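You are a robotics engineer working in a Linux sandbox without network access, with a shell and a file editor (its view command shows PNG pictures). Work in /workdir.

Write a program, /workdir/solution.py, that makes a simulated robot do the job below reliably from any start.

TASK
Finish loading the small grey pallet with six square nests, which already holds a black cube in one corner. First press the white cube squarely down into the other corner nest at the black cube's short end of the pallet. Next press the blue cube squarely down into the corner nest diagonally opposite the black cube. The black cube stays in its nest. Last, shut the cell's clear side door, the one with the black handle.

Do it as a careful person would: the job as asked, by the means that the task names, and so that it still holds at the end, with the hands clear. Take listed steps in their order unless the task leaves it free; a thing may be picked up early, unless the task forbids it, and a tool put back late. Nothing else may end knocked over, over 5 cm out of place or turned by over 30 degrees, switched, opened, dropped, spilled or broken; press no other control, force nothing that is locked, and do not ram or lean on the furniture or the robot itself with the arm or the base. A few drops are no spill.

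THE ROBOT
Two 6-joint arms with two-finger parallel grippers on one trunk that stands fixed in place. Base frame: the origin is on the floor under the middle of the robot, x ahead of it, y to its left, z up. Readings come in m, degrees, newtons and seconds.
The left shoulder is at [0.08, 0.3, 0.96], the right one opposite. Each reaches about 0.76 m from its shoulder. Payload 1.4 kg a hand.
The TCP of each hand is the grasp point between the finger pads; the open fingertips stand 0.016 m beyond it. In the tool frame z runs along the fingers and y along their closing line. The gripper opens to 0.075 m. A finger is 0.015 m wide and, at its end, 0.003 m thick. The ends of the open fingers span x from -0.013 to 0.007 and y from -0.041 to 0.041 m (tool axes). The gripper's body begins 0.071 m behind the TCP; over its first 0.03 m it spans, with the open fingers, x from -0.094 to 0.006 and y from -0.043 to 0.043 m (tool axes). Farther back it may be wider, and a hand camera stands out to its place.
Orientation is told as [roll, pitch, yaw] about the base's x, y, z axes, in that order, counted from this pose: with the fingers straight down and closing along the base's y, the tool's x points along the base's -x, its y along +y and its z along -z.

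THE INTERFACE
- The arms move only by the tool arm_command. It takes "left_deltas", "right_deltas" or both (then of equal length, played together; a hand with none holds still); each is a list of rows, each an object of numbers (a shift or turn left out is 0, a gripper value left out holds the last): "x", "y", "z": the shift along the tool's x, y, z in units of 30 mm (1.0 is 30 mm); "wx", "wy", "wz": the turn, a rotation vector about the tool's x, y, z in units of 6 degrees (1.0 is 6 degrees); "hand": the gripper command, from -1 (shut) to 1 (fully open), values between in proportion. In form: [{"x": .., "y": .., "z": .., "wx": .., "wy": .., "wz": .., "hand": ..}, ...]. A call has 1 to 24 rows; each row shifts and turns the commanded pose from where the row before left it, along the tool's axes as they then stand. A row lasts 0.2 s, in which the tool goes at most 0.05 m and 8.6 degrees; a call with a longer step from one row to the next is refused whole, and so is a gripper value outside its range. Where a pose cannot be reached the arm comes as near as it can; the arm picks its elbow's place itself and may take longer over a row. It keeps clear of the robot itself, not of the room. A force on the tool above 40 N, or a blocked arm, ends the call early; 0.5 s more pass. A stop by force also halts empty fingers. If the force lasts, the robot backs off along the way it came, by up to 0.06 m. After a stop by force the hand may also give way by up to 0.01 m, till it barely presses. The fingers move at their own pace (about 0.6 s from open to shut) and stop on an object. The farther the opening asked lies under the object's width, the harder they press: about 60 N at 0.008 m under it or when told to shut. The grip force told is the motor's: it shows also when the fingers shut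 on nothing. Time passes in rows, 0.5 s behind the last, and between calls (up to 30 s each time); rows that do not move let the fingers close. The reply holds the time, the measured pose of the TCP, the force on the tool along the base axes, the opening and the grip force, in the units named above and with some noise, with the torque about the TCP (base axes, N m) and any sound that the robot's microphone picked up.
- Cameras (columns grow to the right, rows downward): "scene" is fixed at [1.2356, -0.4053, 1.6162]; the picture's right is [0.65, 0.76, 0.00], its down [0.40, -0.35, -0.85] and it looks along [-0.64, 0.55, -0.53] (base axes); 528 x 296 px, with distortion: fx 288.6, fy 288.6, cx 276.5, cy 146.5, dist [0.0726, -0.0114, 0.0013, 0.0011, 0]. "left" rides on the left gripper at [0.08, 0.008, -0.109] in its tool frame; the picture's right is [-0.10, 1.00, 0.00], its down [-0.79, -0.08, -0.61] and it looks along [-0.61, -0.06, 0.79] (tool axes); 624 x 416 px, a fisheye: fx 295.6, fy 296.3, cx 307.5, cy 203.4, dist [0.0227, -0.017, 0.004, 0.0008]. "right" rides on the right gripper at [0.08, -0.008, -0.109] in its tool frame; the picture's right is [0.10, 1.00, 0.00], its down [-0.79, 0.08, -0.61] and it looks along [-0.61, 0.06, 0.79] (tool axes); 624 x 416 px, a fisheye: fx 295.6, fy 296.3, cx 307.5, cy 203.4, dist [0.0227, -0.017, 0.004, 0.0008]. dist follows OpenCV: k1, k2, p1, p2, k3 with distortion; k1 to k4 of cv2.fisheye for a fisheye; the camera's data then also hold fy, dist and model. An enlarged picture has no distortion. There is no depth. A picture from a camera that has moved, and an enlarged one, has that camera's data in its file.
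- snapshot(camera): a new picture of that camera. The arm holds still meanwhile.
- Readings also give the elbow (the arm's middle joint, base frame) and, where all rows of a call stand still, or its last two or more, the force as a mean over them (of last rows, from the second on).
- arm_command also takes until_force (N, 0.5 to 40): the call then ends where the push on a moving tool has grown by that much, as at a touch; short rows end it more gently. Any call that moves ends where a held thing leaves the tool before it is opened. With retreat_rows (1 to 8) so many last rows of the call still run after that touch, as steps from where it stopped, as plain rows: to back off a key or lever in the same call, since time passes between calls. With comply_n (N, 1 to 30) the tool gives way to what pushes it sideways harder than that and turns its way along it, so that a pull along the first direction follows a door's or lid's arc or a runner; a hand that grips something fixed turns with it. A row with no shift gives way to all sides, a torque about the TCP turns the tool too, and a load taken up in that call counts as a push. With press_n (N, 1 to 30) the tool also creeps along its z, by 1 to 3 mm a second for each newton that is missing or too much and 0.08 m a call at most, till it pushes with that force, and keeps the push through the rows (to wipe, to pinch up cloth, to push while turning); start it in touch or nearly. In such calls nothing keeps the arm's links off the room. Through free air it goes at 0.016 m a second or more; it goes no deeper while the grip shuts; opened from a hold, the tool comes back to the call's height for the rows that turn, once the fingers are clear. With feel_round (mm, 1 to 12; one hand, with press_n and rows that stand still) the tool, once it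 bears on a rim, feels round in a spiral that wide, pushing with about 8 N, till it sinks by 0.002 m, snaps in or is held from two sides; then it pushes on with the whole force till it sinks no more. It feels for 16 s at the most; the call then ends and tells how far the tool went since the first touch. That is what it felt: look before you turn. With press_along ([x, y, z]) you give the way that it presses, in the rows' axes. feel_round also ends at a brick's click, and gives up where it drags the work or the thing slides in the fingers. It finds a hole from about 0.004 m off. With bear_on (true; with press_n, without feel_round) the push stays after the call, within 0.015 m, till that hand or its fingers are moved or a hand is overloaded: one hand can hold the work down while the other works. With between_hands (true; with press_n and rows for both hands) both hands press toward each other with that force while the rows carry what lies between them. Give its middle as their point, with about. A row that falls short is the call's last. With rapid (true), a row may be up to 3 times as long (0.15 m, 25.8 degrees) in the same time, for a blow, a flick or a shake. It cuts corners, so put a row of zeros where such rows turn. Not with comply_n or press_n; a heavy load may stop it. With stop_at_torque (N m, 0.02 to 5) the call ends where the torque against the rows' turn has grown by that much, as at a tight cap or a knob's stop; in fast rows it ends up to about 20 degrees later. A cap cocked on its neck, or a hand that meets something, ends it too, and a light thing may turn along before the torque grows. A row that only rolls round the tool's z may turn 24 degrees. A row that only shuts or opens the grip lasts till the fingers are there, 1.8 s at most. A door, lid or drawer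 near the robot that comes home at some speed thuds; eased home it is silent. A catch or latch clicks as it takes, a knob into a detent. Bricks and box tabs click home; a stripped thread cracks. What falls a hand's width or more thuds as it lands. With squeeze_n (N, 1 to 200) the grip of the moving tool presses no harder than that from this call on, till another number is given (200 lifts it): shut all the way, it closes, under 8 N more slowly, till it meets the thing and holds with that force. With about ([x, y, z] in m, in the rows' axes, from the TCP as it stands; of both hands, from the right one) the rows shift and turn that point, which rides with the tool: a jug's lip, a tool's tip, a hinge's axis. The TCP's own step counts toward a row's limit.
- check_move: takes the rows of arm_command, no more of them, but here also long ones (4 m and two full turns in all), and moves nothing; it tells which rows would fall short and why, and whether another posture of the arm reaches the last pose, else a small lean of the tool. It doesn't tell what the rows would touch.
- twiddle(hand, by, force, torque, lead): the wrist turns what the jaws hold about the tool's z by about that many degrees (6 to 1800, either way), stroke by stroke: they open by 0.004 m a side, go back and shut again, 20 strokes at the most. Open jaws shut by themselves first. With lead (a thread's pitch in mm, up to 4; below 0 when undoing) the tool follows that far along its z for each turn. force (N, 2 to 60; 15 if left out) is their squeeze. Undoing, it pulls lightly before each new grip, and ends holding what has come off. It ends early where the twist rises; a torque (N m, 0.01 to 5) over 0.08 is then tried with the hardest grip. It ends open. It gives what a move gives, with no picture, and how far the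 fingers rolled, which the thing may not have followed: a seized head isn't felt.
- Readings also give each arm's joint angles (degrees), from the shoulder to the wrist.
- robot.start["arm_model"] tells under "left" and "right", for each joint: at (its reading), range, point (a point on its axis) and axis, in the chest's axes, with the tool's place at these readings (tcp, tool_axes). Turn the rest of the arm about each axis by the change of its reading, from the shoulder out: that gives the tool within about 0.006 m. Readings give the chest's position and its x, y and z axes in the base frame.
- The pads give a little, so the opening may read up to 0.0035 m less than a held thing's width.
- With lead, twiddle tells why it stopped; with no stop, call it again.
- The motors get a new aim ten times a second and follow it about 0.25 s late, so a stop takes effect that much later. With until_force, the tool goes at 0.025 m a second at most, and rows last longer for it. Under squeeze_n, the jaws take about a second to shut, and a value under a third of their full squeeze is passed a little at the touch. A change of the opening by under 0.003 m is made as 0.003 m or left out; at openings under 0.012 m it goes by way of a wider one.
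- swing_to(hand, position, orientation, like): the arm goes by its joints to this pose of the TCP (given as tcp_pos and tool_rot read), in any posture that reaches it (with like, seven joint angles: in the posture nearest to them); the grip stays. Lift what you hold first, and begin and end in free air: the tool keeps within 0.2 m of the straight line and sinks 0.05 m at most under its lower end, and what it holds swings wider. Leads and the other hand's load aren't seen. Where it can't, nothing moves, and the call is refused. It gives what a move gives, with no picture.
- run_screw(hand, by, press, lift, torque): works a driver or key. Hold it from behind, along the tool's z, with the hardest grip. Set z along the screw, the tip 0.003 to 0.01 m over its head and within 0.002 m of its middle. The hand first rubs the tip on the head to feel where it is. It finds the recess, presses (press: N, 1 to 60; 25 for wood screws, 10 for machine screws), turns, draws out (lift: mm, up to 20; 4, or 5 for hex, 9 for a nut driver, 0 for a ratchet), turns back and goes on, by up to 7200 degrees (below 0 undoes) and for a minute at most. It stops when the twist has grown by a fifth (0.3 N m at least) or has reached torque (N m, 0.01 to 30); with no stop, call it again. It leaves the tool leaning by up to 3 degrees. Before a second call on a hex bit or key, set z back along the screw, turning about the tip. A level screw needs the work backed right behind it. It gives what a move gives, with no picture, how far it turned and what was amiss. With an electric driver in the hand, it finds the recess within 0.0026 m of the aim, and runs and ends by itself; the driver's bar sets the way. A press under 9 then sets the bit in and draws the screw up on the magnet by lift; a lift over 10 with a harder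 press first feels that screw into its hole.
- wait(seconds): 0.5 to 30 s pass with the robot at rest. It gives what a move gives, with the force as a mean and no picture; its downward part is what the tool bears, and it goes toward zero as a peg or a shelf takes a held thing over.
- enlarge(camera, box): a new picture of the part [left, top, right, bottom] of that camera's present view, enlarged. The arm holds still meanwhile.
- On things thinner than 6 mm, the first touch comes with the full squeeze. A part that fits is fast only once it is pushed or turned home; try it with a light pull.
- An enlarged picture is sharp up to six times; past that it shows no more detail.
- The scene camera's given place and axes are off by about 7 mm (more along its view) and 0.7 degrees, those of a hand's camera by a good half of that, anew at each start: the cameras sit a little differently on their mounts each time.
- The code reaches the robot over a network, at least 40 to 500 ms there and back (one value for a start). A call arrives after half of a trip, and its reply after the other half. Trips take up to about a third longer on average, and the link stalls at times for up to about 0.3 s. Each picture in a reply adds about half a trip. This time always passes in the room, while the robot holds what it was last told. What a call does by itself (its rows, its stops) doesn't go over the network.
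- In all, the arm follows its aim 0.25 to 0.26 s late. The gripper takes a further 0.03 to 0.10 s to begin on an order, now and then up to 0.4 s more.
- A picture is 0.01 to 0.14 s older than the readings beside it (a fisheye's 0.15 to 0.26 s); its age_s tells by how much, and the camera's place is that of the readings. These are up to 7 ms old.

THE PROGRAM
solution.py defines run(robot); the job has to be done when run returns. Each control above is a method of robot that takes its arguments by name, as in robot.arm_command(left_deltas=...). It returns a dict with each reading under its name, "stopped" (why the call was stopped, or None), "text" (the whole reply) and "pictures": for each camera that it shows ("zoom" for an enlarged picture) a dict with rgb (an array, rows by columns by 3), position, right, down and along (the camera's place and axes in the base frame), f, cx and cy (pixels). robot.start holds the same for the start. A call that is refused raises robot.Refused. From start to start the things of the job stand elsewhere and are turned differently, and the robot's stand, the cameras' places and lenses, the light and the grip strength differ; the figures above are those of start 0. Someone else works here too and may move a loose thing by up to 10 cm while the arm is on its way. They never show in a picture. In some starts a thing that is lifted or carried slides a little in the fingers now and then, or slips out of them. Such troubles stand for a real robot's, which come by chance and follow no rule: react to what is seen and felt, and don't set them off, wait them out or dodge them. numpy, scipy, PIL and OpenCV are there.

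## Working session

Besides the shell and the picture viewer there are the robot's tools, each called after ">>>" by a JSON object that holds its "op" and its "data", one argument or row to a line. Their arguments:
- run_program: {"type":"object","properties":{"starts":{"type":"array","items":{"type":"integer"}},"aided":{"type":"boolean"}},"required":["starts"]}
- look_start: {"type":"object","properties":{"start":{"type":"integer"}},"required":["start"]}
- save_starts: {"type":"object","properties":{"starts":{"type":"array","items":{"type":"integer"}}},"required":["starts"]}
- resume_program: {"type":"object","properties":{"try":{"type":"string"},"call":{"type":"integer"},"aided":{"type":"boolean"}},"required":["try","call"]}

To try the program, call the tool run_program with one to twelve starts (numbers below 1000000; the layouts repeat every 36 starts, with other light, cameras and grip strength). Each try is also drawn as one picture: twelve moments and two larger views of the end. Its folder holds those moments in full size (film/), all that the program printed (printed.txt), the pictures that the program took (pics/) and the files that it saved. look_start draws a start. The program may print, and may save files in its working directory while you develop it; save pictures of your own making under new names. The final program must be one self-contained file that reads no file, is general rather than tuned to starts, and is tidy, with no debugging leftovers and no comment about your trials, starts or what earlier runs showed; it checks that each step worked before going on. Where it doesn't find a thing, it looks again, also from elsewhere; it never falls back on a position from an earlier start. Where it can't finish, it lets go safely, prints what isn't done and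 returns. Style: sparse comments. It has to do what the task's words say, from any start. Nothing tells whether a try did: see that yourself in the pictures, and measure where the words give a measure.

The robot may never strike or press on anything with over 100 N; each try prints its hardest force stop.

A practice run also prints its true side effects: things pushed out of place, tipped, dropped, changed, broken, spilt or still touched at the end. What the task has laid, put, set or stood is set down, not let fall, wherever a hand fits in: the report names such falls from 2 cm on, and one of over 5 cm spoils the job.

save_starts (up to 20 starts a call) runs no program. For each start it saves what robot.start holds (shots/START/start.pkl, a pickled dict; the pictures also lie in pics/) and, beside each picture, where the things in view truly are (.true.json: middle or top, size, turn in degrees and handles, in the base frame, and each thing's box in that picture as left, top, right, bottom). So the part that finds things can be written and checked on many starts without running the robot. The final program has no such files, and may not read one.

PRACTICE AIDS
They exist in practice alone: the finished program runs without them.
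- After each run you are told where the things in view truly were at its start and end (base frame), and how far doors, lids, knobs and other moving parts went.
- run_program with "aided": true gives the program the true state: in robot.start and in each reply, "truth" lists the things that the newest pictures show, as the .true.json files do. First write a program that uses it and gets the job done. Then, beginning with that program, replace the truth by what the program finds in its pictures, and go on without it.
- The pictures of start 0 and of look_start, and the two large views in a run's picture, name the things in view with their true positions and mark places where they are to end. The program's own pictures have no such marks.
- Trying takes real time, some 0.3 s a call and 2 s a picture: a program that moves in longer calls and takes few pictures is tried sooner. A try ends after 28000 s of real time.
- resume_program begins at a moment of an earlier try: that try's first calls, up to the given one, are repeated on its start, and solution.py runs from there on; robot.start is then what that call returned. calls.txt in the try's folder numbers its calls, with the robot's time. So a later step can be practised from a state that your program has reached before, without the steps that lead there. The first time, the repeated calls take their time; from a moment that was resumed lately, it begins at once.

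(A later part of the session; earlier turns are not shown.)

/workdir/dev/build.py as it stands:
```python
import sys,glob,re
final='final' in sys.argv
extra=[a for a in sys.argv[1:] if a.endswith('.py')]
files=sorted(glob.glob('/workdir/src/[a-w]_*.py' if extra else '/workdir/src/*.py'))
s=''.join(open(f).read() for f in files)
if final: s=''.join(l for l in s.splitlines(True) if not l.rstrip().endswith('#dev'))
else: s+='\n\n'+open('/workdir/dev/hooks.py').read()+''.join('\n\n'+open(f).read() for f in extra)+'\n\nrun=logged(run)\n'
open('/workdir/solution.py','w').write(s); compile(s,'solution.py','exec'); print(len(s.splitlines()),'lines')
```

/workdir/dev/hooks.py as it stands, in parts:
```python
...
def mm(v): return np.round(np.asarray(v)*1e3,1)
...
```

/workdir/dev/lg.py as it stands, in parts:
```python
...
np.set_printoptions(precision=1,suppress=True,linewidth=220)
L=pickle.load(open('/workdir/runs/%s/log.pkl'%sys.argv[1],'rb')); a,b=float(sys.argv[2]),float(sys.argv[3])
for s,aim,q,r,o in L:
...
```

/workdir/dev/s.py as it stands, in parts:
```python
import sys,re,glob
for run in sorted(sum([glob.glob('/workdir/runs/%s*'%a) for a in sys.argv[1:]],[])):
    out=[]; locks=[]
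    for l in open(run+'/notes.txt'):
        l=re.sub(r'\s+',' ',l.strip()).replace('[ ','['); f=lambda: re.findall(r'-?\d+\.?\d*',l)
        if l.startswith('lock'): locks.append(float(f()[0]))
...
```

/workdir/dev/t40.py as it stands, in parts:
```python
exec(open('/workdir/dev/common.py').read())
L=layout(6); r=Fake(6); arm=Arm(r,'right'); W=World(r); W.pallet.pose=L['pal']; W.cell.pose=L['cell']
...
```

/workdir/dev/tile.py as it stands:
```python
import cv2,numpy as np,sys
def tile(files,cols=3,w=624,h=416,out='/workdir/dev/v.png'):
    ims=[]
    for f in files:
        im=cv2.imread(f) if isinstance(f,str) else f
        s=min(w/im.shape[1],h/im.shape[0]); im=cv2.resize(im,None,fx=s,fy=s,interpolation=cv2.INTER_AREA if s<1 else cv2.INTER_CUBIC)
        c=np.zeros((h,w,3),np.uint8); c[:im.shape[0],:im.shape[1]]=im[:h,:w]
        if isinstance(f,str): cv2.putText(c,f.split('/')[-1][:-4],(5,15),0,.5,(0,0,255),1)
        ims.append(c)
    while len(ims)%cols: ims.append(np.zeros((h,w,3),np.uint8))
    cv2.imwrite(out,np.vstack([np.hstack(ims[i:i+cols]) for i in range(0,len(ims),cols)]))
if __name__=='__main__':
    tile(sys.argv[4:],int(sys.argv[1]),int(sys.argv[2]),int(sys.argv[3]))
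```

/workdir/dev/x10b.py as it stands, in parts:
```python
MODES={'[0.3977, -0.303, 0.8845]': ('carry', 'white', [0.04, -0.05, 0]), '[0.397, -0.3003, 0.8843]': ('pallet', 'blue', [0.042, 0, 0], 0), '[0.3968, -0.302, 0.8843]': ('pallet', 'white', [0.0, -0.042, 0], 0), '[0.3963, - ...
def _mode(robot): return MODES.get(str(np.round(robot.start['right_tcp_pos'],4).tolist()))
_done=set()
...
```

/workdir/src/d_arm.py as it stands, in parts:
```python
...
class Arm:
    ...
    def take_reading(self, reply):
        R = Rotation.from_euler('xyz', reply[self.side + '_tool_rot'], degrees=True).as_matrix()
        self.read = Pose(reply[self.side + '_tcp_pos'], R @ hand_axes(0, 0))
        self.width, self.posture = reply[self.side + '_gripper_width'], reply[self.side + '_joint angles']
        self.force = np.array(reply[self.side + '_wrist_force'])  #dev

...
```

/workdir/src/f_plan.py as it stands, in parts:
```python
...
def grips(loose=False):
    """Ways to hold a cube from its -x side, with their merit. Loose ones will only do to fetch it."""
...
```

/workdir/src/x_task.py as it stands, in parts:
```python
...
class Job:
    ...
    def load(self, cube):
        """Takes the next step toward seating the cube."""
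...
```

```bash
cd /workdir && python3 dev/s.py 032
```

```text
032_start13 locks 18 [0.1, 0.73, 0.85, 0.85] 
  !!injected pallet 
  white2.0directright,4.0,45,7,0,46 follow(0.05,-1.9,-3.7,-0.2,0.203) 1/13 1/2 e84.0 w23.9 | b 0.8/25 1.5/12 0.2/12 0.2/2 e80.0 S[-0.4,-1.2,0.4]
  blue2.0directright,3.3,55,7,0,46 4/17 2/13 2/4 2/0 e58.0 w24.3 | 0.6/26 0.8/11 0.7/2 e81.0 S[-0.7,-0.1,-0.3] door(1.0,11.94)<click> push-0.5/8.5 door(1.0,0.230)
032_start15 locks 22 [0.46, 0.74, 0.83, 0.83] 
  white2.0directright,4.0,41,7,0,46 1/14 2/-1 e75.0 w23.9 | 1.9/28 0.9/12 1.0/9 0.4/13 0.4/2 e74.0 S[-0.6,-1.2,0.5]
  !!injected pallet 
  blue1.8directright,3.7,53,7,0,46 follow(0.48,1.1,-5.7,0.6,-0.28) 4/19 3/13 3/18 3/1 e59.0 w23.9 | 5.8/27 2.2/10 0.9/10 0.6/12 1.3/1 e76.0 S[0.4,-0.4,0.1] door(1.0,11.97)<click> push-0.5/7.7 door(1.0,0.163)
032_start218 locks 16 [0.58, 0.84, 0.84, 0.87] 
  white2.0directright,4.0,41,7,0,46 1/16 2/1 e100.0 w24.0 | 3.5/27 0.6/12 0.6/2 e81.0 S[-0.5,-0.5,0.8]
  blue1.9directright,3.2,55,7,0,46 5/19 1/18 1/-1 e55.0 w24.0 | 3.8/27 0.8/11 0.4/1 e69.0 S[-0.1,0.,0.4] door(1.0,10.62)<click> push-1.0/8.8 door(1.0,-0.15)
032_start233 locks 26 [0.64, 0.83, 0.87, 0.88] 
  white2.0directright,4.0,45,7,0,46 1/14 1/1 e103.0 w24.0 | b 1.5/26 2.9/12 0.2/12 0.8/1 DRAW follow(0.91,0.5,-1.,-0.6,1.875) 1.8/1 e82.0 S[1.2,-0.8,0.3]
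  blue2.0rakeright,3.2,56 1/20 1/0 e69.0 raked(0.,0.,0.,2.94)
  blue2.0directright,4.0,45,7,0,46 1/11 2/4 2/-1 e65.0 w24.0 | 6.4/26 1.1/10 1.1/8 2.2/14 0.3/13 0.4/2 e61.0 S[-0.2,-1.2,0.3] door(1.0,12.15)<click> push-1.5/10.8 door(1.0,0.760)
032_start246 locks 27 [0.71, 0.79, 0.82, 0.84] 
  white2.0directright,3.4,48,7,-24,53 1/18 2/-0 e63.0 w31.3 |
  !!the white cube sits askew in the fingers 
  white2.0directright,4.0,45,7,0,46 2/17 0/1 e104.0 w24.1 | 3.2/24 3.0/12 0.6/12 1.3/0 DRAW follow(0.91,2.7,0.1,-0.2,2.353) 1.5/1 e79.0 S[0.1,-0.9,0.3]
  blue1.9directright,3.8,51,7,0,46 2/18 1/1 e58.0 w24.1 | 3.9/24 3.8/11 0.9/10 3.2/7 1.7/10 1.8/8 1.7/2 e66.0 S[0.4,-0.2,0.3] door(1.0,12.09)<click> push-0.5/7.9 door(1.0,0.536)
032_start6 locks 20 [0.12, 0.85, 0.86, 0.87] 
  white2.0directright,4.0,41,7,0,46 2/14 3/2 e82.0 w24.1 | b
  !!injected carry  follow(0.19,4.6,2.5,0.1,-0.52) 52.5/26 0.4/26 0.7/12 0.6/3 e76.0 S[0.2,-0.8,0.5]
  blue2.0directright,3.5,55,7,0,46 3/17 0/18 2/-0 e58.0 w24.1 | 1.4/26 1.1/10 0.9/12 0.7/1 e81.0 S[-0.4,-1.2,0.1] door(1.0,11.94)<click> push-1.5/9.8 door(1.0,-0.00)
032_start7 locks 22 [0.34, 0.68, 0.7, 0.81] 
  !!injected pallet 
  white2.0directright,4.0,41,7,0,46 follow(0.19,4.9,1.2,0.4,1.468) 1/14 2/1 e67.0 w23.9 | 3.7/26 0.9/9 1.1/13 1.1/9 0.7/12 0.2/4 e69.0 S[-0.5,-0.9,0.6]
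  blue1.8rakeright,3.1,61 3/20 1/19 1/-0 e59.0 raked(0.,0.,0.,-0.3)
  blue1.8directright,3.7,53,7,0,46 3/11 2/20 3/-1 e62.0 w23.9 | 1.8/25 3.0/9 0.6/12 0.4/2 e68.0 S[-0.9,-0.5,0.7] door(1.0,11.87)<click> push-1.5/9.3 door(1.0,0.487)
```

```bash
cd /workdir && python3 dev/build.py
```

```text
1806 lines
```

>>> {"op": "run_program", "data": {
  "starts": [289,296,297,299,304,307,310,313,314,316,322,323]
}}

```text
start 289: the program ran to its end; ended at 198 s after 109 calls; force stops 0; side effects: none; picture: runs/033_start289/film.png
truly, at the start (base frame, m): cube middle [0.635, -0.115, 0.892], turned -8.0 degrees; pallet front left nest top [0.637, -0.228, 0.885], turned -45.0 degrees; cube middle [0.736, -0.347, 0.892], turned 132.0 degrees; pallet front right nest top [0.697, -0.288, 0.885], turned -45.0 degrees; clear guard door middle [0.868, 0.269, 1.258], turned to 12.0 degrees (shut 0.0, open 95.0); cube middle [0.667, -0.199, 0.897], turned -45.0 degrees; cube pallet middle [0.682, -0.243, 0.886], turned -45.0 degrees; pen drawer middle [0.769, -0.318, 0.64], slid to 0.0 (shut 0.0, open 0.4)
truly, at the end (base frame, m): cube middle [0.624, -0.216, 0.897], turned 27.0 degrees; pallet front left nest top [0.624, -0.217, 0.885], turned -62.0 degrees; cube middle [0.665, -0.291, 0.897], turned -150.0 degrees; pallet front right nest top [0.664, -0.29, 0.885], turned -62.0 degrees; clear guard door middle [0.919, 0.206, 1.258], turned to -0.0 degrees (shut 0.0, open 95.0); cube pallet middle [0.663, -0.243, 0.886], turned -62.0 degrees; cube middle [0.661, -0.197, 0.897], turned -62.0 degrees
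truly, parts that move: clear guard door turns from 0 (shut) to 95 (open) degrees: 12 at the start, -0 to 12 on the way, -0 at the end; pen drawer slides from 0 (shut) to 400 (open) mm: 0 at the start, 0 to 0 on the way, 0 at the end; wavy front clamp lever turns from 0 (shut) to 90 (open) degrees: -0 at the start, -0 to -0 on the way, -0 at the end; wavy rear clamp lever turns from 0 (shut) to 90 (open) degrees: -0 at the start, -0 to -0 on the way, -0 at the end; spiral front clamp lever turns from 0 (shut) to 90 (open) degrees: -0 at the start, -0 to -0 on the way, -0 at the end; spiral rear clamp lever turns from 0 (shut) to 90 (open) degrees: -0 at the start, -0 to -0 on the way, -0 at the end; cube drawer slides from 0 (shut) to 400 (open) mm: 0 at the start, 0 to 0 on the way, 0 at the end
Done.

start 296: the program ran to its end; ended at 226 s after 119 calls; force stops 0; side effects: none; picture: runs/033_start296/film.png
truly, at the start (base frame, m): cube middle [0.658, 0.073, 0.892], turned 152.0 degrees; pallet front left nest top [0.608, -0.058, 0.885], turned -45.0 degrees; cube middle [0.75, -0.249, 0.892], turned 103.0 degrees; pallet front right nest top [0.668, -0.117, 0.885], turned -45.0 degrees; clear guard door middle [0.833, 0.446, 1.258], turned to 12.0 degrees (shut 0.0, open 95.0); cube pallet middle [0.653, -0.073, 0.886], turned -45.0 degrees; cube middle [0.638, -0.028, 0.897], turned -45.0 degrees; pen drawer middle [0.733, -0.141, 0.64], slid to 0.0 (shut 0.0, open 0.4)
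truly, at the end (base frame, m): cube middle [0.609, -0.057, 0.897], turned 135.0 degrees; pallet front left nest top [0.609, -0.058, 0.885], turned -45.0 degrees; cube middle [0.669, -0.117, 0.897], turned 135.0 degrees; pallet front right nest top [0.668, -0.117, 0.885], turned -45.0 degrees; clear guard door middle [0.883, 0.383, 1.258], turned to -0.0 degrees (shut 0.0, open 95.0)
truly, parts that move: clear guard door turns from 0 (shut) to 95 (open) degrees: 12 at the start, -0 to 12 on the way, -0 at the end; pen drawer slides from 0 (shut) to 400 (open) mm: 0 at the start, 0 to 0 on the way, 0 at the end; wavy front clamp lever turns from 0 (shut) to 90 (open) degrees: -0 at the start, -0 to -0 on the way, -0 at the end; wavy rear clamp lever turns from 0 (shut) to 90 (open) degrees: -0 at the start, -0 to -0 on the way, -0 at the end; spiral front clamp lever turns from 0 (shut) to 90 (open) degrees: -0 at the start, -0 to -0 on the way, -0 at the end; cube drawer slides from 0 (shut) to 400 (open) mm: 0 at the start, 0 to 0 on the way, 0 at the end; main switch turns from 0 (shut) to 90 (open) degrees: 90 at the start, 90 to 90 on the way, 90 at the end
Done.

start 297: the program ran to its end; ended at 241 s after 124 calls; force stops 0; side effects: none; picture: runs/033_start297/film.png
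truly, at the start (base frame, m): cube middle [0.628, -0.028, 0.892], turned -2.0 degrees; pallet front left nest top [0.646, -0.115, 0.885], turned -45.0 degrees; cube middle [0.75, -0.313, 0.892], turned -33.0 degrees; pallet front right nest top [0.706, -0.174, 0.885], turned -45.0 degrees; clear guard door middle [0.833, 0.375, 1.258], turned to 12.0 degrees (shut 0.0, open 95.0); cube pallet middle [0.691, -0.129, 0.886], turned -45.0 degrees; cube middle [0.676, -0.085, 0.897], turned -45.0 degrees; pen drawer middle [0.733, -0.212, 0.64], slid to 0.0 (shut 0.0, open 0.4)
truly, at the end (base frame, m): cube middle [0.64, -0.102, 0.897], turned 24.0 degrees; pallet front left nest top [0.64, -0.102, 0.885], turned -63.0 degrees; cube middle [0.678, -0.177, 0.897], turned 27.0 degrees; pallet front right nest top [0.677, -0.177, 0.885], turned -63.0 degrees; clear guard door middle [0.883, 0.312, 1.258], turned to -0.0 degrees (shut 0.0, open 95.0)
truly, parts that move: clear guard door turns from 0 (shut) to 95 (open) degrees: 12 at the start, -0 to 12 on the way, -0 at the end; pen drawer slides from 0 (shut) to 400 (open) mm: 0 at the start, 0 to 0 on the way, 0 at the end; wavy front clamp lever turns from 0 (shut) to 90 (open) degrees: -0 at the start, -0 to -0 on the way, -0 at the end; wavy rear clamp lever turns from 0 (shut) to 90 (open) degrees: -0 at the start, -0 to -0 on the way, -0 at the end; spiral front clamp lever turns from 0 (shut) to 90 (open) degrees: -0 at the start, -0 to -0 on the way, -0 at the end; spiral rear clamp lever turns from 0 (shut) to 90 (open) degrees: -0 at the start, -0 to -0 on the way, -0 at the end; main switch turns from 0 (shut) to 90 (open) degrees: 90 at the start, 90 to 90 on the way, 90 at the end; cube drawer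 slides from 0 (shut) to 400 (open) mm: 0 at the start, 0 to 0 on the way, 0 at the end
Done.

start 299: the program ran to its end; ended at 279 s after 156 calls; force stops 0; side effects: none; picture: runs/033_start299/film.png
truly, at the start (base frame, m): cube middle [0.556, 0.04, 0.892], turned -96.0 degrees; pallet front left nest top [0.605, -0.086, 0.885], turned -45.0 degrees; cube middle [0.719, -0.261, 0.892], turned -35.0 degrees; pallet front right nest top [0.664, -0.145, 0.885], turned -45.0 degrees; clear guard door middle [0.797, 0.41, 1.258], turned to 12.0 degrees (shut 0.0, open 95.0); cube pallet middle [0.649, -0.1, 0.886], turned -45.0 degrees; cube middle [0.634, -0.056, 0.897], turned -45.0 degrees; pen middle [0.569, -0.074, 0.615], turned -49.0 degrees; pen drawer middle [0.698, -0.177, 0.64], slid to 0.0 (shut 0.0, open 0.4); sticky notes middle [0.735, -0.24, 0.614], turned -40.0 degrees
truly, at the end (base frame, m): cube middle [0.609, -0.085, 0.897], turned -134.0 degrees; pallet front left nest top [0.607, -0.085, 0.885], turned -44.0 degrees; cube middle [0.668, -0.144, 0.897], turned -46.0 degrees; pallet front right nest top [0.668, -0.144, 0.885], turned -44.0 degrees; clear guard door middle [0.848, 0.347, 1.258], turned to -0.0 degrees (shut 0.0, open 95.0)
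truly, parts that move: clear guard door turns from 0 (shut) to 95 (open) degrees: 12 at the start, -0 to 12 on the way, -0 at the end; pen drawer slides from 0 (shut) to 400 (open) mm: 0 at the start, 0 to 0 on the way, 0 at the end; wavy front clamp lever turns from 0 (shut) to 90 (open) degrees: -0 at the start, -0 to -0 on the way, -0 at the end; wavy rear clamp lever turns from 0 (shut) to 90 (open) degrees: -0 at the start, -0 to -0 on the way, -0 at the end; spiral front clamp lever turns from 0 (shut) to 90 (open) degrees: -0 at the start, -0 to -0 on the way, -0 at the end; cube drawer slides from 0 (shut) to 400 (open) mm: 0 at the start, 0 to 0 on the way, 0 at the end
Setback: the blue cube cannot be seated as it is held
Setback: the blue cube cannot be seated as it is held
Done.

start 304: the program ran to its end; ended at 307 s after 148 calls; force stops 0; side effects: none; picture: runs/033_start304/film.png
truly, at the start (base frame, m): cube middle [0.573, 0.192, 0.892], turned 172.0 degrees; pallet front left nest top [0.557, 0.064, 0.885], turned -45.0 degrees; cube middle [0.689, -0.089, 0.892], turned -81.0 degrees; pallet front right nest top [0.617, 0.004, 0.885], turned -45.0 degrees; clear guard door middle [0.797, 0.552, 1.258], turned to 12.0 degrees (shut 0.0, open 95.0); cube middle [0.587, 0.093, 0.897], turned -45.0 degrees; cube pallet middle [0.602, 0.049, 0.886], turned -45.0 degrees; pen middle [0.569, 0.068, 0.615], turned -49.0 degrees; wavy rear clamp lever middle [0.795, 0.181, 0.894], turned to -0.0 degrees (shut 0.0, open 90.0); wavy contour stand middle [0.794, 0.152, 1.019], turned -90.0 degrees; spiral contour stand middle [0.829, 0.258, 1.029], turned -90.0 degrees; spiral rear clamp lever middle [0.831, 0.287,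 0.894], turned to -0.0 degrees (shut 0.0, open 90.0); spiral front clamp lever middle [0.831, 0.216, 0.894], turned to -0.0 degrees (shut 0.0, open 90.0); wavy front clamp lever middle [0.795, 0.11, 0.894], turned to -0.0 degrees (shut 0.0, open 90.0)
truly, at the end (base frame, m): cube middle [0.561, 0.067, 0.897], turned 136.0 degrees; pallet front left nest top [0.561, 0.066, 0.885], turned -44.0 degrees; cube middle [0.622, 0.007, 0.897], turned -45.0 degrees; pallet front right nest top [0.62, 0.007, 0.885], turned -44.0 degrees; clear guard door middle [0.848, 0.489, 1.258], turned to -0.0 degrees (shut 0.0, open 95.0); cube middle [0.59, 0.096, 0.897], turned -44.0 degrees
truly, parts that move: clear guard door turns from 0 (shut) to 95 (open) degrees: 12 at the start, -0 to 12 on the way, -0 at the end; wavy rear clamp lever turns from 0 (shut) to 90 (open) degrees: -0 at the start, -0 to -0 on the way, -0 at the end; spiral rear clamp lever turns from 0 (shut) to 90 (open) degrees: -0 at the start, -0 to -0 on the way, -0 at the end; spiral front clamp lever turns from 0 (shut) to 90 (open) degrees: -0 at the start, -0 to -0 on the way, -0 at the end; wavy front clamp lever turns from 0 (shut) to 90 (open) degrees: -0 at the start, -0 to -0 on the way, -0 at the end; pen drawer slides from 0 (shut) to 400 (open) mm: 0 at the start, 0 to 0 on the way, 0 at the end; magazine front clamp lever turns from 0 (shut) to 90 (open) degrees: -0 at the start, -0 to -0 on the way, -0 at the end
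Setback: the white cube sits askew in the fingers
Done.

start 307: the program ran to its end; ended at 227 s after 111 calls; force stops 0; side effects: none; picture: runs/033_start307/film.png
truly, at the start (base frame, m): cube middle [0.631, 0.042, 0.892], turned -153.0 degrees; pallet front left nest top [0.643, -0.093, 0.885], turned -45.0 degrees; cube middle [0.735, -0.198, 0.892], turned -124.0 degrees; pallet front right nest top [0.702, -0.152, 0.885], turned -45.0 degrees; clear guard door middle [0.868, 0.41, 1.258], turned to 12.0 degrees (shut 0.0, open 95.0); cube pallet middle [0.687, -0.107, 0.886], turned -45.0 degrees; cube middle [0.672, -0.063, 0.897], turned -45.0 degrees
truly, at the end (base frame, m): cube middle [0.632, -0.08, 0.897], turned -154.0 degrees; pallet front left nest top [0.632, -0.081, 0.885], turned -63.0 degrees; cube middle [0.67, -0.156, 0.897], turned -153.0 degrees; pallet front right nest top [0.669, -0.156, 0.885], turned -63.0 degrees; clear guard door middle [0.919, 0.347, 1.258], turned to -0.0 degrees (shut 0.0, open 95.0)
truly, parts that move: clear guard door turns from 0 (shut) to 95 (open) degrees: 12 at the start, -0 to 12 on the way, -0 at the end; wavy front clamp lever turns from 0 (shut) to 90 (open) degrees: -0 at the start, -0 to -0 on the way, -0 at the end; wavy rear clamp lever turns from 0 (shut) to 90 (open) degrees: -0 at the start, -0 to -0 on the way, -0 at the end; spiral front clamp lever turns from 0 (shut) to 90 (open) degrees: -0 at the start, -0 to -0 on the way, -0 at the end; pen drawer slides from 0 (shut) to 400 (open) mm: 0 at the start, 0 to 0 on the way, 0 at the end; cube drawer slides from 0 (shut) to 400 (open) mm: 0 at the start, 0 to 0 on the way, 0 at the end
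Done.

start 310: the program ran to its end; ended at 245 s after 115 calls; force stops 0; side effects: none; picture: runs/033_start310/film.png
truly, at the start (base frame, m): cube middle [0.542, 0.098, 0.892], turned -128.0 degrees; pallet front left nest top [0.616, -0.004, 0.885], turned -45.0 degrees; cube middle [0.74, -0.197, 0.892], turned -18.0 degrees; pallet front right nest top [0.675, -0.063, 0.885], turned -45.0 degrees; clear guard door middle [0.797, 0.481, 1.258], turned to 12.0 degrees (shut 0.0, open 95.0); cube pallet middle [0.66, -0.018, 0.886], turned -45.0 degrees; cube middle [0.646, 0.026, 0.897], turned -45.0 degrees; pen middle [0.569, -0.003, 0.615], turned -49.0 degrees; pen drawer middle [0.698, -0.106, 0.64], slid to 0.0 (shut 0.0, open 0.4)
truly, at the end (base frame, m): cube middle [0.619, -0.001, 0.897], turned -134.0 degrees; pallet front left nest top [0.619, -0.002, 0.885], turned -45.0 degrees; cube middle [0.679, -0.061, 0.897], turned 45.0 degrees; pallet front right nest top [0.679, -0.061, 0.885], turned -45.0 degrees; clear guard door middle [0.848, 0.418, 1.258], turned to -0.0 degrees (shut 0.0, open 95.0)
truly, parts that move: clear guard door turns from 0 (shut) to 95 (open) degrees: 12 at the start, -0 to 12 on the way, -0 at the end; pen drawer slides from 0 (shut) to 400 (open) mm: 0 at the start, 0 to 0 on the way, 0 at the end; wavy front clamp lever turns from 0 (shut) to 90 (open) degrees: -0 at the start, -0 to -0 on the way, -0 at the end; wavy rear clamp lever turns from 0 (shut) to 90 (open) degrees: -0 at the start, -0 to -0 on the way, -0 at the end; spiral front clamp lever turns from 0 (shut) to 90 (open) degrees: -0 at the start, -0 to -0 on the way, -0 at the end; spiral rear clamp lever turns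 from 0 (shut) to 90 (open) degrees: -0 at the start, -0 to -0 on the way, -0 at the end; cube drawer slides from 0 (shut) to 400 (open) mm: 0 at the start, 0 to 0 on the way, 0 at the end
Done.

start 313: the program ran to its end; ended at 215 s after 115 calls; force stops 0; side effects: none; picture: runs/033_start313/film.png
truly, at the start (base frame, m): cube middle [0.602, -0.013, 0.892], turned 42.0 degrees; pallet front left nest top [0.676, -0.085, 0.885], turned -45.0 degrees; cube middle [0.765, -0.27, 0.892], turned 95.0 degrees; pallet front right nest top [0.735, -0.144, 0.885], turned -45.0 degrees; clear guard door middle [0.868, 0.41, 1.258], turned to 12.0 degrees (shut 0.0, open 95.0); cube pallet middle [0.721, -0.1, 0.886], turned -45.0 degrees; cube middle [0.706, -0.055, 0.897], turned -45.0 degrees
truly, at the end (base frame, m): cube middle [0.664, -0.072, 0.897], turned 28.0 degrees; pallet front left nest top [0.664, -0.073, 0.885], turned -62.0 degrees; cube middle [0.704, -0.147, 0.897], turned 117.0 degrees; pallet front right nest top [0.703, -0.147, 0.885], turned -62.0 degrees; clear guard door middle [0.919, 0.347, 1.258], turned to -0.0 degrees (shut 0.0, open 95.0)
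truly, parts that move: clear guard door turns from 0 (shut) to 95 (open) degrees: 12 at the start, -0 to 12 on the way, -0 at the end; wavy front clamp lever turns from 0 (shut) to 90 (open) degrees: -0 at the start, -0 to -0 on the way, -0 at the end; wavy rear clamp lever turns from 0 (shut) to 90 (open) degrees: -0 at the start, -0 to -0 on the way, -0 at the end; spiral front clamp lever turns from 0 (shut) to 90 (open) degrees: -0 at the start, -0 to -0 on the way, -0 at the end; spiral rear clamp lever turns from 0 (shut) to 90 (open) degrees: -0 at the start, -0 to -0 on the way, -0 at the end; pen drawer slides from 0 (shut) to 400 (open) mm: 0 at the start, 0 to 0 on the way, 0 at the end; cube drawer slides from 0 (shut) to 400 (open) mm: 0 at the start, 0 to 0 on the way, 0 at the end
Done.

start 314: the program ran to its end; ended at 234 s after 111 calls; force stops 0; side effects: none; picture: runs/033_start314/film.png
truly, at the start (base frame, m): cube middle [0.66, -0.109, 0.892], turned 62.0 degrees; pallet front left nest top [0.684, -0.218, 0.885], turned -45.0 degrees; cube middle [0.755, -0.349, 0.892], turned -178.0 degrees; pallet front right nest top [0.744, -0.277, 0.885], turned -45.0 degrees; clear guard door middle [0.868, 0.269, 1.258], turned to 12.0 degrees (shut 0.0, open 95.0); cube middle [0.714, -0.188, 0.897], turned -45.0 degrees; cube pallet middle [0.729, -0.233, 0.886], turned -45.0 degrees; pen drawer middle [0.769, -0.318, 0.64], slid to 0.0 (shut 0.0, open 0.4)
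truly, at the end (base frame, m): cube middle [0.673, -0.205, 0.897], turned 25.0 degrees; pallet front left nest top [0.673, -0.205, 0.885], turned -63.0 degrees; cube middle [0.712, -0.281, 0.897], turned -153.0 degrees; pallet front right nest top [0.71, -0.28, 0.885], turned -63.0 degrees; clear guard door middle [0.919, 0.206, 1.258], turned to -0.0 degrees (shut 0.0, open 95.0)
truly, parts that move: clear guard door turns from 0 (shut) to 95 (open) degrees: 12 at the start, -0 to 12 on the way, -0 at the end; pen drawer slides from 0 (shut) to 400 (open) mm: 0 at the start, 0 to 0 on the way, 0 at the end; wavy front clamp lever turns from 0 (shut) to 90 (open) degrees: -0 at the start, -0 to -0 on the way, -0 at the end; wavy rear clamp lever turns from 0 (shut) to 90 (open) degrees: -0 at the start, -0 to -0 on the way, -0 at the end; spiral front clamp lever turns from 0 (shut) to 90 (open) degrees: -0 at the start, -0 to -0 on the way, -0 at the end; spiral rear clamp lever turns from 0 (shut) to 90 (open) degrees: -0 at the start, -0 to -0 on the way, -0 at the end; cube drawer slides from 0 (shut) to 400 (open) mm: 0 at the start, 0 to 0 on the way, 0 at the end
Done.

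start 316: the program ran to its end; ended at 189 s after 102 calls; force stops 0; side effects: none; picture: runs/033_start316/film.png
truly, at the start (base frame, m): cube middle [0.612, 0.051, 0.892], turned 98.0 degrees; pallet front left nest top [0.557, -0.078, 0.885], turned -45.0 degrees; cube middle [0.66, -0.192, 0.892], turned 150.0 degrees; pallet front right nest top [0.617, -0.137, 0.885], turned -45.0 degrees; clear guard door middle [0.797, 0.41, 1.258], turned to 12.0 degrees (shut 0.0, open 95.0); cube pallet middle [0.602, -0.093, 0.886], turned -45.0 degrees; cube middle [0.587, -0.048, 0.897], turned -45.0 degrees; pen middle [0.569, -0.074, 0.615], turned -49.0 degrees; pen drawer middle [0.698, -0.177, 0.64], slid to 0.0 (shut 0.0, open 0.4); sticky notes middle [0.735, -0.24, 0.614], turned -40.0 degrees
truly, at the end (base frame, m): cube middle [0.559, -0.077, 0.897], turned 135.0 degrees; pallet front left nest top [0.558, -0.077, 0.885], turned -45.0 degrees; cube middle [0.618, -0.136, 0.897], turned -135.0 degrees; pallet front right nest top [0.618, -0.136, 0.885], turned -45.0 degrees; clear guard door middle [0.848, 0.347, 1.258], turned to -0.0 degrees (shut 0.0, open 95.0); cube pallet middle [0.603, -0.092, 0.886], turned -45.0 degrees; cube middle [0.588, -0.047, 0.897], turned -45.0 degrees
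truly, parts that move: clear guard door turns from 0 (shut) to 95 (open) degrees: 12 at the start, -0 to 12 on the way, -0 at the end; pen drawer slides from 0 (shut) to 400 (open) mm: 0 at the start, 0 to 0 on the way, 0 at the end; wavy front clamp lever turns from 0 (shut) to 90 (open) degrees: -0 at the start, -0 to -0 on the way, -0 at the end; wavy rear clamp lever turns from 0 (shut) to 90 (open) degrees: -0 at the start, -0 to -0 on the way, -0 at the end; spiral front clamp lever turns from 0 (shut) to 90 (open) degrees: -0 at the start, -0 to -0 on the way, -0 at the end; spiral rear clamp lever turns from 0 (shut) to 90 (open) degrees: -0 at the start, -0 to -0 on the way, -0 at the end; cube drawer slides from 0 (shut) to 400 (open) mm: 0 at the start, 0 to 0 on the way, 0 at the end
Done.

start 322: the program ran to its end; ended at 223 s after 121 calls; force stops 0; side effects: none; picture: runs/033_start322/film.png
truly, at the start (base frame, m): cube middle [0.607, 0.102, 0.892], turned -59.0 degrees; pallet front left nest top [0.557, -0.007, 0.885], turned -45.0 degrees; cube middle [0.732, -0.185, 0.892], turned -167.0 degrees; pallet front right nest top [0.617, -0.066, 0.885], turned -45.0 degrees; clear guard door middle [0.797, 0.481, 1.258], turned to 12.0 degrees (shut 0.0, open 95.0); cube pallet middle [0.602, -0.022, 0.886], turned -45.0 degrees; cube middle [0.587, 0.023, 0.897], turned -45.0 degrees; pen middle [0.569, -0.003, 0.615], turned -49.0 degrees; pen drawer middle [0.698, -0.106, 0.64], slid to 0.0 (shut 0.0, open 0.4)
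truly, at the end (base frame, m): cube middle [0.561, -0.006, 0.897], turned -44.0 degrees; pallet front left nest top [0.56, -0.006, 0.885], turned -44.0 degrees; cube middle [0.62, -0.065, 0.897], turned -135.0 degrees; pallet front right nest top [0.62, -0.065, 0.885], turned -44.0 degrees; clear guard door middle [0.848, 0.418, 1.258], turned to -0.0 degrees (shut 0.0, open 95.0)
truly, parts that move: clear guard door turns from 0 (shut) to 95 (open) degrees: 12 at the start, -0 to 12 on the way, -0 at the end; pen drawer slides from 0 (shut) to 400 (open) mm: 0 at the start, 0 to 0 on the way, 0 at the end; wavy front clamp lever turns from 0 (shut) to 90 (open) degrees: -0 at the start, -0 to -0 on the way, -0 at the end; wavy rear clamp lever turns from 0 (shut) to 90 (open) degrees: -0 at the start, -0 to -0 on the way, -0 at the end; spiral front clamp lever turns from 0 (shut) to 90 (open) degrees: -0 at the start, -0 to -0 on the way, -0 at the end; spiral rear clamp lever turns from 0 (shut) to 90 (open) degrees: -0 at the start, -0 to -0 on the way, -0 at the end; cube drawer slides from 0 (shut) to 400 (open) mm: 0 at the start, 0 to 0 on the way, 0 at the end
Done.

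start 323: the program ran to its end; ended at 165 s after 94 calls; force stops 0; side effects: none; picture: runs/033_start323/film.png
truly, at the start (base frame, m): cube middle [0.571, 0.035, 0.892], turned 3.0 degrees; pallet front left nest top [0.563, -0.083, 0.885], turned -45.0 degrees; cube middle [0.672, -0.223, 0.892], turned -72.0 degrees; pallet front right nest top [0.622, -0.143, 0.885], turned -45.0 degrees; clear guard door middle [0.797, 0.41, 1.258], turned to 12.0 degrees (shut 0.0, open 95.0); cube pallet middle [0.607, -0.098, 0.886], turned -45.0 degrees; cube middle [0.593, -0.054, 0.897], turned -45.0 degrees; pen middle [0.569, -0.074, 0.615], turned -49.0 degrees; pen drawer middle [0.698, -0.177, 0.64], slid to 0.0 (shut 0.0, open 0.4); sticky notes middle [0.735, -0.24, 0.614], turned -40.0 degrees
truly, at the end (base frame, m): cube middle [0.564, -0.084, 0.897], turned -45.0 degrees; pallet front left nest top [0.563, -0.083, 0.885], turned -45.0 degrees; cube middle [0.624, -0.143, 0.897], turned -46.0 degrees; pallet front right nest top [0.623, -0.143, 0.885], turned -45.0 degrees; clear guard door middle [0.848, 0.347, 1.258], turned to -0.0 degrees (shut 0.0, open 95.0); cube pallet middle [0.608, -0.098, 0.886], turned -45.0 degrees; cube middle [0.593, -0.054, 0.897], turned -45.0 degrees
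truly, parts that move: clear guard door turns from 0 (shut) to 95 (open) degrees: 12 at the start, -0 to 12 on the way, -0 at the end; pen drawer slides from 0 (shut) to 400 (open) mm: 0 at the start, 0 to 0 on the way, 0 at the end; wavy front clamp lever turns from 0 (shut) to 90 (open) degrees: -0 at the start, -0 to -0 on the way, -0 at the end; wavy rear clamp lever turns from 0 (shut) to 90 (open) degrees: -0 at the start, -0 to -0 on the way, -0 at the end; spiral front clamp lever turns from 0 (shut) to 90 (open) degrees: -0 at the start, -0 to -0 on the way, -0 at the end; cube drawer slides from 0 (shut) to 400 (open) mm: 0 at the start, 0 to 0 on the way, 0 at the end
Done.
```

```bash
cd /workdir; python3 dev/s.py 033; grep -h -B14 "no ease" runs/033_start299/notes.txt | grep -v colour | cut -c1-220
```

```text
033_start289 locks 25 [0.57, 0.83, 0.83, 0.83] 
  white1.8directright,3.2,53,7,24,53 1/15 1/1 e72.0 w24.2 | b 4.7/25 1.5/11 1.9/11 1.5/12 0.8/9 0.4/6 0.2/1 DRAW follow(0.91,2.3,-1.8,-0.3,3.043) 1.6/2 e81.0 S[0.7,-1.,0.1]
  blue1.7rakeright,2.5,65 4/18 2/15 1/4 1/1 e63.0 raked(0.,0.,0.,-2.5)
  blue1.7directright,3.5,53,7,12,50 0/16 1/1 e59.0 w24.4 | 4.0/26 0.5/13 0.7/2 e60.0 S[-0.8,-1.7,-0.,] door(1.0,11.64)<click> push-0.5/8.7 door(1.0,0.108)
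033_start296 locks 26 [0.79, 0.82, 0.84, 0.84] 
  white2.0rakeright,2.1,65 2/16 3/1 e64.0 raked(0.,0.,0.,0.05)
  white2.0directright,3.5,51,7,-12,50 5/15 2/17 1/1 e60.0 w24.1 | b 0.7/28 1.1/12 0.4/11 1.9/8 1.3/11 b 2.5/1 e76.0 S[0.6,-1.3,0.3]
  blue1.7rakeright,3.1,61 5/17 2/19 1/-0 e62.0 raked(0.,0.,0.,-1.0)
  blue1.6directright,3.6,53,7,0,46 0/15 1/0 e61.0 w24.0 | 3.1/28 0.8/10 4.5/8 1.7/11 2.1/2 e59.0 S[-0.4,-1.,0.2] door(1.0,11.90)<click> push-0.5/7.5 door(1.0,0.185)
033_start297 locks 27 [0.73, 0.77, 0.79, 0.79] 
  white1.8directright,3.2,53,7,12,40 2/15 2/-1 e61.0 w24.1 | b 3.3/27 0.8/12 2.9/7 2.6/11 2.7/10 1.6/12 1.5/1 DRAW follow(0.80,2.6,-0.4,0.3,1.173) 1.5/2 e73.0 S[1.1,0.1,0.6] S[-1.4,8.6,7.4]
  white1.9directright,3.9,48,7,0,46 S[-0.4,11.,4.5] S[0.8,-0.3,0.5]
  blue1.7rakeright,2.9,65 4/15 1/18 2/2 e60.0 raked(0.,0.,0.,1.57)
  blue1.7directright,3.7,53,7,0,46 2/14 1/2 1/0 e63.0 w24.1 | 6.5/26 0.9/11 0.6/12 1.3/2 e62.0 S[-0.1,-1.5,0.2] S[0.4,-1.2,0.4] door(1.0,12.06)<click> push-1.0/10.4 door(0.0,0.305) door(1.0,0.061)
033_start299 locks 27 [0.32, 0.46, 0.51, 0.52] 
  white2.0directright,3.4,48,7,-24,53 4/10 2/19 2/0 e58.0 w24.4 | b b 3.8/26 1.0/14 1.7/9 0.9/13 0.6/3 e65.0 S[-0.6,-1.2,0.3]
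  blue1.2rakeright,2.2,61 3/18 1/-0 e67.0 raked(0.,0.,0.,1.44)
  blue1.4directright,3.1,53,7,0,46 4/14 1/20 1/-3 e61.0 w23.9 | b
  !!the blue cube cannot be seated as it is held 
  blue1.2directright,2.8,57,7,-12,50 1/16 follow(0.33,0.7,0.4,-0.,0.320) 0/-1 e60.0 w24.4 | follow(0.52,-0.,2.1,-0.7,-0.22) b
  !!the blue cube cannot be seated as it is held 
  blue1.2directright,3.0,55,7,-12,50 2/16 follow(0.49,0.7,0.5,0.,0.434) 3/-0 e71.0 w24.4 | follow(0.42,-0.2,0.2,-0.1,0.533) b 2.1/25 0.6/8 1.0/3 e54.0 S[-0.1,-0.9,0.6] door(1.0,11.91)<click> push-1.5/8.0 door(1.0,0.290)
033_start304 locks 29 [0.7, 0.74, 0.81, 0.82] 
  white1.9fetchleft,1.7,51,7,-35,55 door(1.0,11.97)
  white1.9fetchleft,1.7,51,7,-35,55 36/25 2/17 2/-0 e69.0 w33.2 |
  !!the white cube sits askew in the fingers 
  white1.9rakeright,3.2,56 2/16 3/2 3/0 e68.0 raked(0.,0.,0.,-0.4)
  white1.8directright,3.8,51,7,0,46 4/16 0/18 1/0 e65.0 w24.0 | 6.8/24 1.9/11 1.0/10 1.2/11 0.6/12 1.9/1 e67.0 S[0.9,-1.5,-0.1]
  blue1.6rakeright,3.0,56 4/15 2/19 0/0 e63.0 raked(0.,0.,0.,-3.5)
  blue1.7directright,3.7,53,7,0,46 3/13 1/20 1/-1 e62.0 w24.0 | 1.8/24 0.4/13 0.4/1 e58.0 S[-0.8,-0.8,-0.4] door(1.0,11.97)<click> push-1.5/10.2 door(1.0,0.076)
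033_start307 locks 22 [0.53, 0.75, 0.82, 0.82] 
  white1.8directright,3.1,55,7,0,46 3/14 2/14 2/6 3/-3 e52.0 w24.0 | 2.0/26 1.5/10 1.4/12 1.1/12 0.8/11 1.6/2 DRAW follow(0.78,2.5,1.3,0.5,1.621) 1.6/2 e81.0 S[1.1,-1.3,0.2]
  blue1.8rakeright,2.7,61 1/16 1/-0 e63.0 raked(0.,0.,0.,-1.9)
  blue1.8directright,3.6,51,7,-12,50 2/16 1/-1 e62.0 w24.1 | 5.2/24 b 0.7/10 0.9/3 e63.0 S[-0.4,-1.4,0.,] door(1.0,11.96) push2.0/1.0<click> push-1.5/6.8 door(1.0,0.051)
033_start310 locks 28 [0.43, 0.63, 0.66, 0.78] 
  white1.8directright,3.8,51,7,0,46 3/16 3/-1 e66.0 w24.0 | 2.8/27 2.4/8 0.8/12 0.7/5 0.8/2 e61.0 S[0.9,-1.3,-0.,]
  blue0.9rakeright,1.8,61 3/19 1/20 1/0 e63.0 raked(0.,0.,0.,2.23)
  blue1.0directright,2.7,57,7,12,50 4/15 1/18 1/-2 e84.0 w24.0 | follow(0.39,0.1,1.2,0.4,0.248) b 5.1/25 3.0/7 1.6/7 1.7/12 1.0/13 1.6/9 1.4/10 1.5/11 1.1/15 0.7/2 e54.0 S[-0.7,-0.2,-0.1] door(1.0,11.93)<click> push-1.0/10.8 door(1.0,0.142)
033_start313 locks 29 [0.38, 0.41, 0.52, 0.56] 
  white1.3directright,3.0,53,7,0,46 2/16 3/-0 e78.0 w24.1 | b 2.0/26 4.1/7 1.7/15 1.6/8 0.6/12 1.0/3 DRAW follow(0.82,1.5,0.3,-0.1,2.564) 1.5/5 3.3/13 1.3/13 1.0/11 1.0/2 e65.0 S[1.,-1.5,0.1]
  blue1.6rakeright,2.9,65 6/16 2/20 3/-0 e62.0 raked(0.,0.,0.,-0.2)
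  blue1.6directright,3.6,55,7,0,46 2/14 follow(0.49,0.4,1.1,-0.1,0.043) 2/2 e59.0 w24.1 | follow(0.40,0.1,0.6,-0.4,0.108) 0.3/25 0.8/10 0.6/3 e58.0 S[-0.8,-0.7,-0.3] door(1.0,11.86)<click> push-1.5/7.7 door(1.0,0.128)
033_start314 locks 25 [0.66, 0.67, 0.68, 0.84] 
  white1.2directright,2.6,55,7,-12,50 1/15 2/1 e61.0 w24.3 | b 1.1/24 1.0/11 2.3/8 0.8/10 0.6/6 0.7/1 DRAW follow(0.88,2.5,-2.5,-0.1,1.617) 1.7/2 e77.0 S[0.5,-1.,0.2]
  blue1.3rakeright,2.5,61 4/19 2/18 2/3 2/0 e59.0 raked(0.,0.,0.,-2.4)
  blue1.2directright,3.2,55,7,0,46 3/18 3/-1 e80.0 w24.3 | 3.2/24 1.8/10 1.3/11 0.4/7 0.3/5 0.2/1 e57.0 S[-1.,-1.2,0.8] door(1.0,11.63)<click> push-0.5/7.4 door(1.0,0.046)
033_start316 locks 24 [0.84, 0.86, 0.87, 0.87] 
  white2.0rakeright,2.5,56 2/16 1/19 0/-0 e57.0 raked(0.,0.,0.,1.40)
  white2.0directright,4.0,45,7,0,46 1/14 1/4 1/-2 e62.0 w24.0 | b 3.4/26 0.6/10 0.7/4 e78.0 S[0.4,-0.5,0.4]
  blue1.9directright,3.3,53,7,12,50 4/18 1/18 3/-0 e62.0 w24.2 | 5.2/26 2.6/10 1.0/12 0.7/13 0.7/0 e74.0 S[0.6,-0.9,0.6] door(1.0,11.98)<click> push-1.0/10.2 door(1.0,0.147)
033_start322 locks 27 [0.64, 0.73, 0.84, 0.85] 
  white2.0rakeright,3.2,61 1/19 2/1 e63.0 raked(0.,0.,0.,-0.0)
  white2.0directright,4.0,45,7,0,46 3/14 2/14 1/3 1/2 e65.0 w24.0 | 1.1/25 2.8/12 0.9/12 0.8/9 0.3/4 0.6/1 e72.0 S[-0.1,-1.4,0.3]
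  blue1.9rakeright,3.2,61 5/19 1/20 1/-0 e62.0 raked(0.,0.,0.,-1.2)
  blue1.9directright,3.9,48,7,0,46 1/15 1/-1 e60.0 w24.1 | 4.5/21 2.5/8 0.6/10 0.6/7 0.5/1 e62.0 S[-0.2,-1.2,0.3] door(1.0,11.90)<click> push-1.0/8.0 door(1.0,0.146)
033_start323 locks 23 [0.81, 0.82, 0.84, 0.84] 
  white2.0directright,3.3,51,7,-24,53 2/17 3/-2 e60.0 w24.1 | b b 6.2/26 1.7/10 0.8/11 2.1/7 0.7/11 1.1/7 1.9/0 e92.0 S[-0.2,0.1,0.5]
  blue2.0directright,3.9,48,7,0,46 4/17 3/16 2/1 e66.0 w24.1 | 2.5/27 1.2/12 1.5/11 0.4/11 0.6/2 e72.0 S[-0.4,-1.2,0.4] door(1.0,11.94)<click> push-1.0/11.2 door(1.0,0.127)
  [57] enlarge right
  fit blue 0.96 [-0.7  0.7  0.5] [-0.  -0.  -0.1]
take miss [ 1.6 -3.9 14.5] room 10.3 [-0.  -0.1 -0.1] trim [-0.06 -0.08 -0.14  0.19 -0.18 -0.12] e 58.0
  [59] snapshot right
  fit blue 0.96 [ 0.2 -0.8 -0.7] [0.  0.1 0.4]
take miss [ 0.7  0.8 20. ] room 10.3 [ 0.1 -0.4 -0.3] trim [-0.03 -0.05  0.    0.21 -0.21 -0.11] e 57.0
  [61] snapshot right
  fit blue 1.00 [0.7 0.  0.2] [-0.   0.  -0.2]
take miss [-0.2  0.9 -3.2] room 10.3 [ 0.1 -0.1 -0.1] trim [-0.03 -0.05  0.    0.21 -0.21 -0.11] e 61.0
width 23.9
  [63] snapshot right
  bores 0.78 [0.1 0.1 0.5]
  [64] enlarge right
  fit blue 0.90 [0.2 0.5 0.9] [ 0.  -0.  -0.1]
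no ease [-5.8 -0.5  7.5] [ -0.  127.    0.1] [  7.3493  55.8517  52.2137  27.4288  30.6245 -24.2742] [ -1.5 179.8  10.1 136.8 181.7  43.1  54.4]
--
  [91] snapshot right
  lock 0.32 d [-0.1 -0.1  0.3] [0.2 0.1 0. ] spread 2.4 0.4
follow pallet 0.33 [ 0.7  0.4 -0. ] 0.3204
search pallet [0.36 0.36 0.36 0.33 0.33 0.17 0.39 0.43] [618.7  -9.9 878.2] 79.4314
  fit blue 0.98 [0.7 0.3 0.5] [-0.  -0.  -0.2]
take miss [ 0.4 -0.2 -0.8] room 10.2 [-0.1  0.4 -0.1] trim [-0.1  -0.47  0.83 -0.55 -0.2  -0.15] e 60.0
width 24.4
  [93] snapshot right
  lock 0.52 d [ 0.1 -0.3  0.2] [ 0.2 -0.   0. ] spread 2.2 0.4
follow pallet 0.52 [-0.   2.1 -0.7] -0.2267
search pallet [0.34 0.32 0.37 0.33 0.37 0.27 0.41 0.23] [625.4   1.  878.5] 79.8628
  bores 0.11 [-0.  0.  0.]
  [94] enlarge right
  fit blue 0.90 [-1.7 -0.1  1.3] [-0.1 -0.1 -0.2]
no ease [-5.  -1.2  6.7] [ -0.1 123.1   0.5] [  7.1628  53.5988  59.0748  19.2138  32.6851 -22.9037] [ -1.8 183.6   0.2 136.  184.5  43.2  54.9]
```

```bash
cd /workdir && cat > dev/t41.py <<'E'
exec(open('/workdir/dev/common.py').read())
for run in sorted(sum([glob.glob('/workdir/runs/%s*'%a) for a in sys.argv[1:]],[])):
    try: L=pickle.load(open(run+'/log.pkl','rb'))
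    except Exception: continue
    out=[]
    for i in range(2,len(L)):
        s,a,q,r,o=L[i]; s0,a0,q0,r0,o0=L[i-1]
        if s==s0 and r0[s+'_gripper_width']>.036 and .02<r[s+'_gripper_width']<.0255:
            out.append('%s'%mm(np.array(r[s+'_tcp_pos'])-r0[s+'_tcp_pos']))
    g=[l for l in open(run+'/notes.txt') if l.startswith('take miss') or l.startswith('width') or l.startswith('miss') or l.startswith('== plan') or l.startswith('no ease')]
    import re
    res=[]
    for i,l in enumerate(g):
        if l.startswith('== plan'): m=re.search(r"', [-\d.]+, (\d+)",l); lean=int(m.group(1)) if m else 0
        if l.startswith('width') and i+1<len(g) and (g[i+1].startswith('miss') or g[i+1].startswith('no ease')):
            mz=float(re.findall(r'-?\d+\.?\d*',g[i-1])[2]); t=g[i+1]; gz=float(re.findall(r'-?\d+\.?\d*',t[t.index('grip'):] if 'grip' in t else t)[2])
            plan=[gg.p[2]*1e3 for m,gg in grips() if round(np.degrees(np.arccos(-gg.R[2,2])))==lean][0]
            res.append('lean%d miss%.1f got%.1f'%(lean,mz,gz-plan))
    print(run[-8:],*out,res)
E
python3 dev/t41.py 032 033
```

```text
_start13 [ 0.4  0.1 -1.2] [ 0.6  0.2 -1.6] ['lean45 miss1.7 got0.0', 'lean55 miss0.5 got-1.2']
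_start15 [-0.4 -0.2 -1.6] [ 0.6 -0.2 -0.3] ['lean41 miss-0.9 got-3.0', 'lean53 miss1.0 got0.3']
start218 [-0.2 -0.3 -0.8] [ 0.4  0.1 -1.5] ['lean41 miss1.4 got0.6', 'lean55 miss-0.8 got-2.6']
start233 [ 0.   0.  -0.1] [ 1.5  0.  -1. ] ['lean45 miss0.9 got0.6', 'lean45 miss-0.8 got-2.1']
start246 [ 0.  -0.1 -1.7] [ 0.8  0.7 -1.7] ['lean45 miss1.3 got-0.9', 'lean51 miss1.0 got-1.1']
2_start6 [-0.1  0.3 -0.8] [-0.1  0.4 -0.5] ['lean41 miss1.5 got-0.3', 'lean55 miss-0.4 got-0.9']
2_start7 [ 0.  -0.1 -0.1] [ 0.   0.2 -0.1] ['lean41 miss1.0 got0.2', 'lean53 miss-1.2 got-1.8']
start289 [1.1 0.1 0.4] [-0.1 -0.2 -1. ] ['lean53 miss0.7 got0.7', 'lean53 miss1.4 got-0.2']
start296 [ 0.1  0.4 -0.7] [-0.5  0.  -0.9] ['lean51 miss1.0 got-0.7', 'lean53 miss0.1 got-1.5']
start297 [ 0.3 -0.4 -0.3] [ 0.2  0.7 -0.3] ['lean53 miss-0.7 got-1.6', 'lean53 miss0.2 got-0.5']
start299 [ 0.1  0.  -0.1] [ 0.6  0.7 -1.5] [-0.6 -0.3 -3.8] [ 0.2  0.3 -1.1] ['lean48 miss0.1 got0.2', 'lean53 miss-3.2 got-5.2', 'lean57 miss-0.8 got-5.4', 'lean55 miss-0.1 got-2.6']
start304 [ 0.4  0.3 -2.1] [ 0.4  0.1 -0.6] ['lean51 miss0.4 got-2.7', 'lean53 miss-0.9 got-2.2']
start307 [0.2 0.5 0. ] [ 0.8  0.4 -0.9] ['lean55 miss-3.4 got-3.8', 'lean51 miss-0.9 got-2.1']
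start310 [ 0.   0.4 -0.2] [ 0.   0.5 -0.5] ['lean51 miss-1.4 got-2.6', 'lean57 miss-2.0 got-3.4']
start313 [ 0.  -0.1 -0.1] [-0.5 -0.2 -1.8] ['lean53 miss-0.1 got-0.9', 'lean55 miss1.6 got-0.4']
start314 [-0.2  0.2 -2.4] [-0.7  0.2 -1.1] ['lean55 miss1.3 got-1.7', 'lean55 miss-0.7 got-1.8']
start316 [-0.3  0.6 -1.8] [ 0.5  0.1 -1.3] ['lean45 miss-2.1 got-4.0', 'lean53 miss-0.2 got-1.8']
start322 [ 0.   0.5 -0.8] [-0.2 -0.3 -2.1] ['lean45 miss2.0 got1.1', 'lean48 miss-0.6 got-3.1']
start323 [-0.2  0.5  0.1] [-0.1  0.1 -0.2] ['lean51 miss-1.5 got-1.9', 'lean48 miss1.1 got0.5']
```

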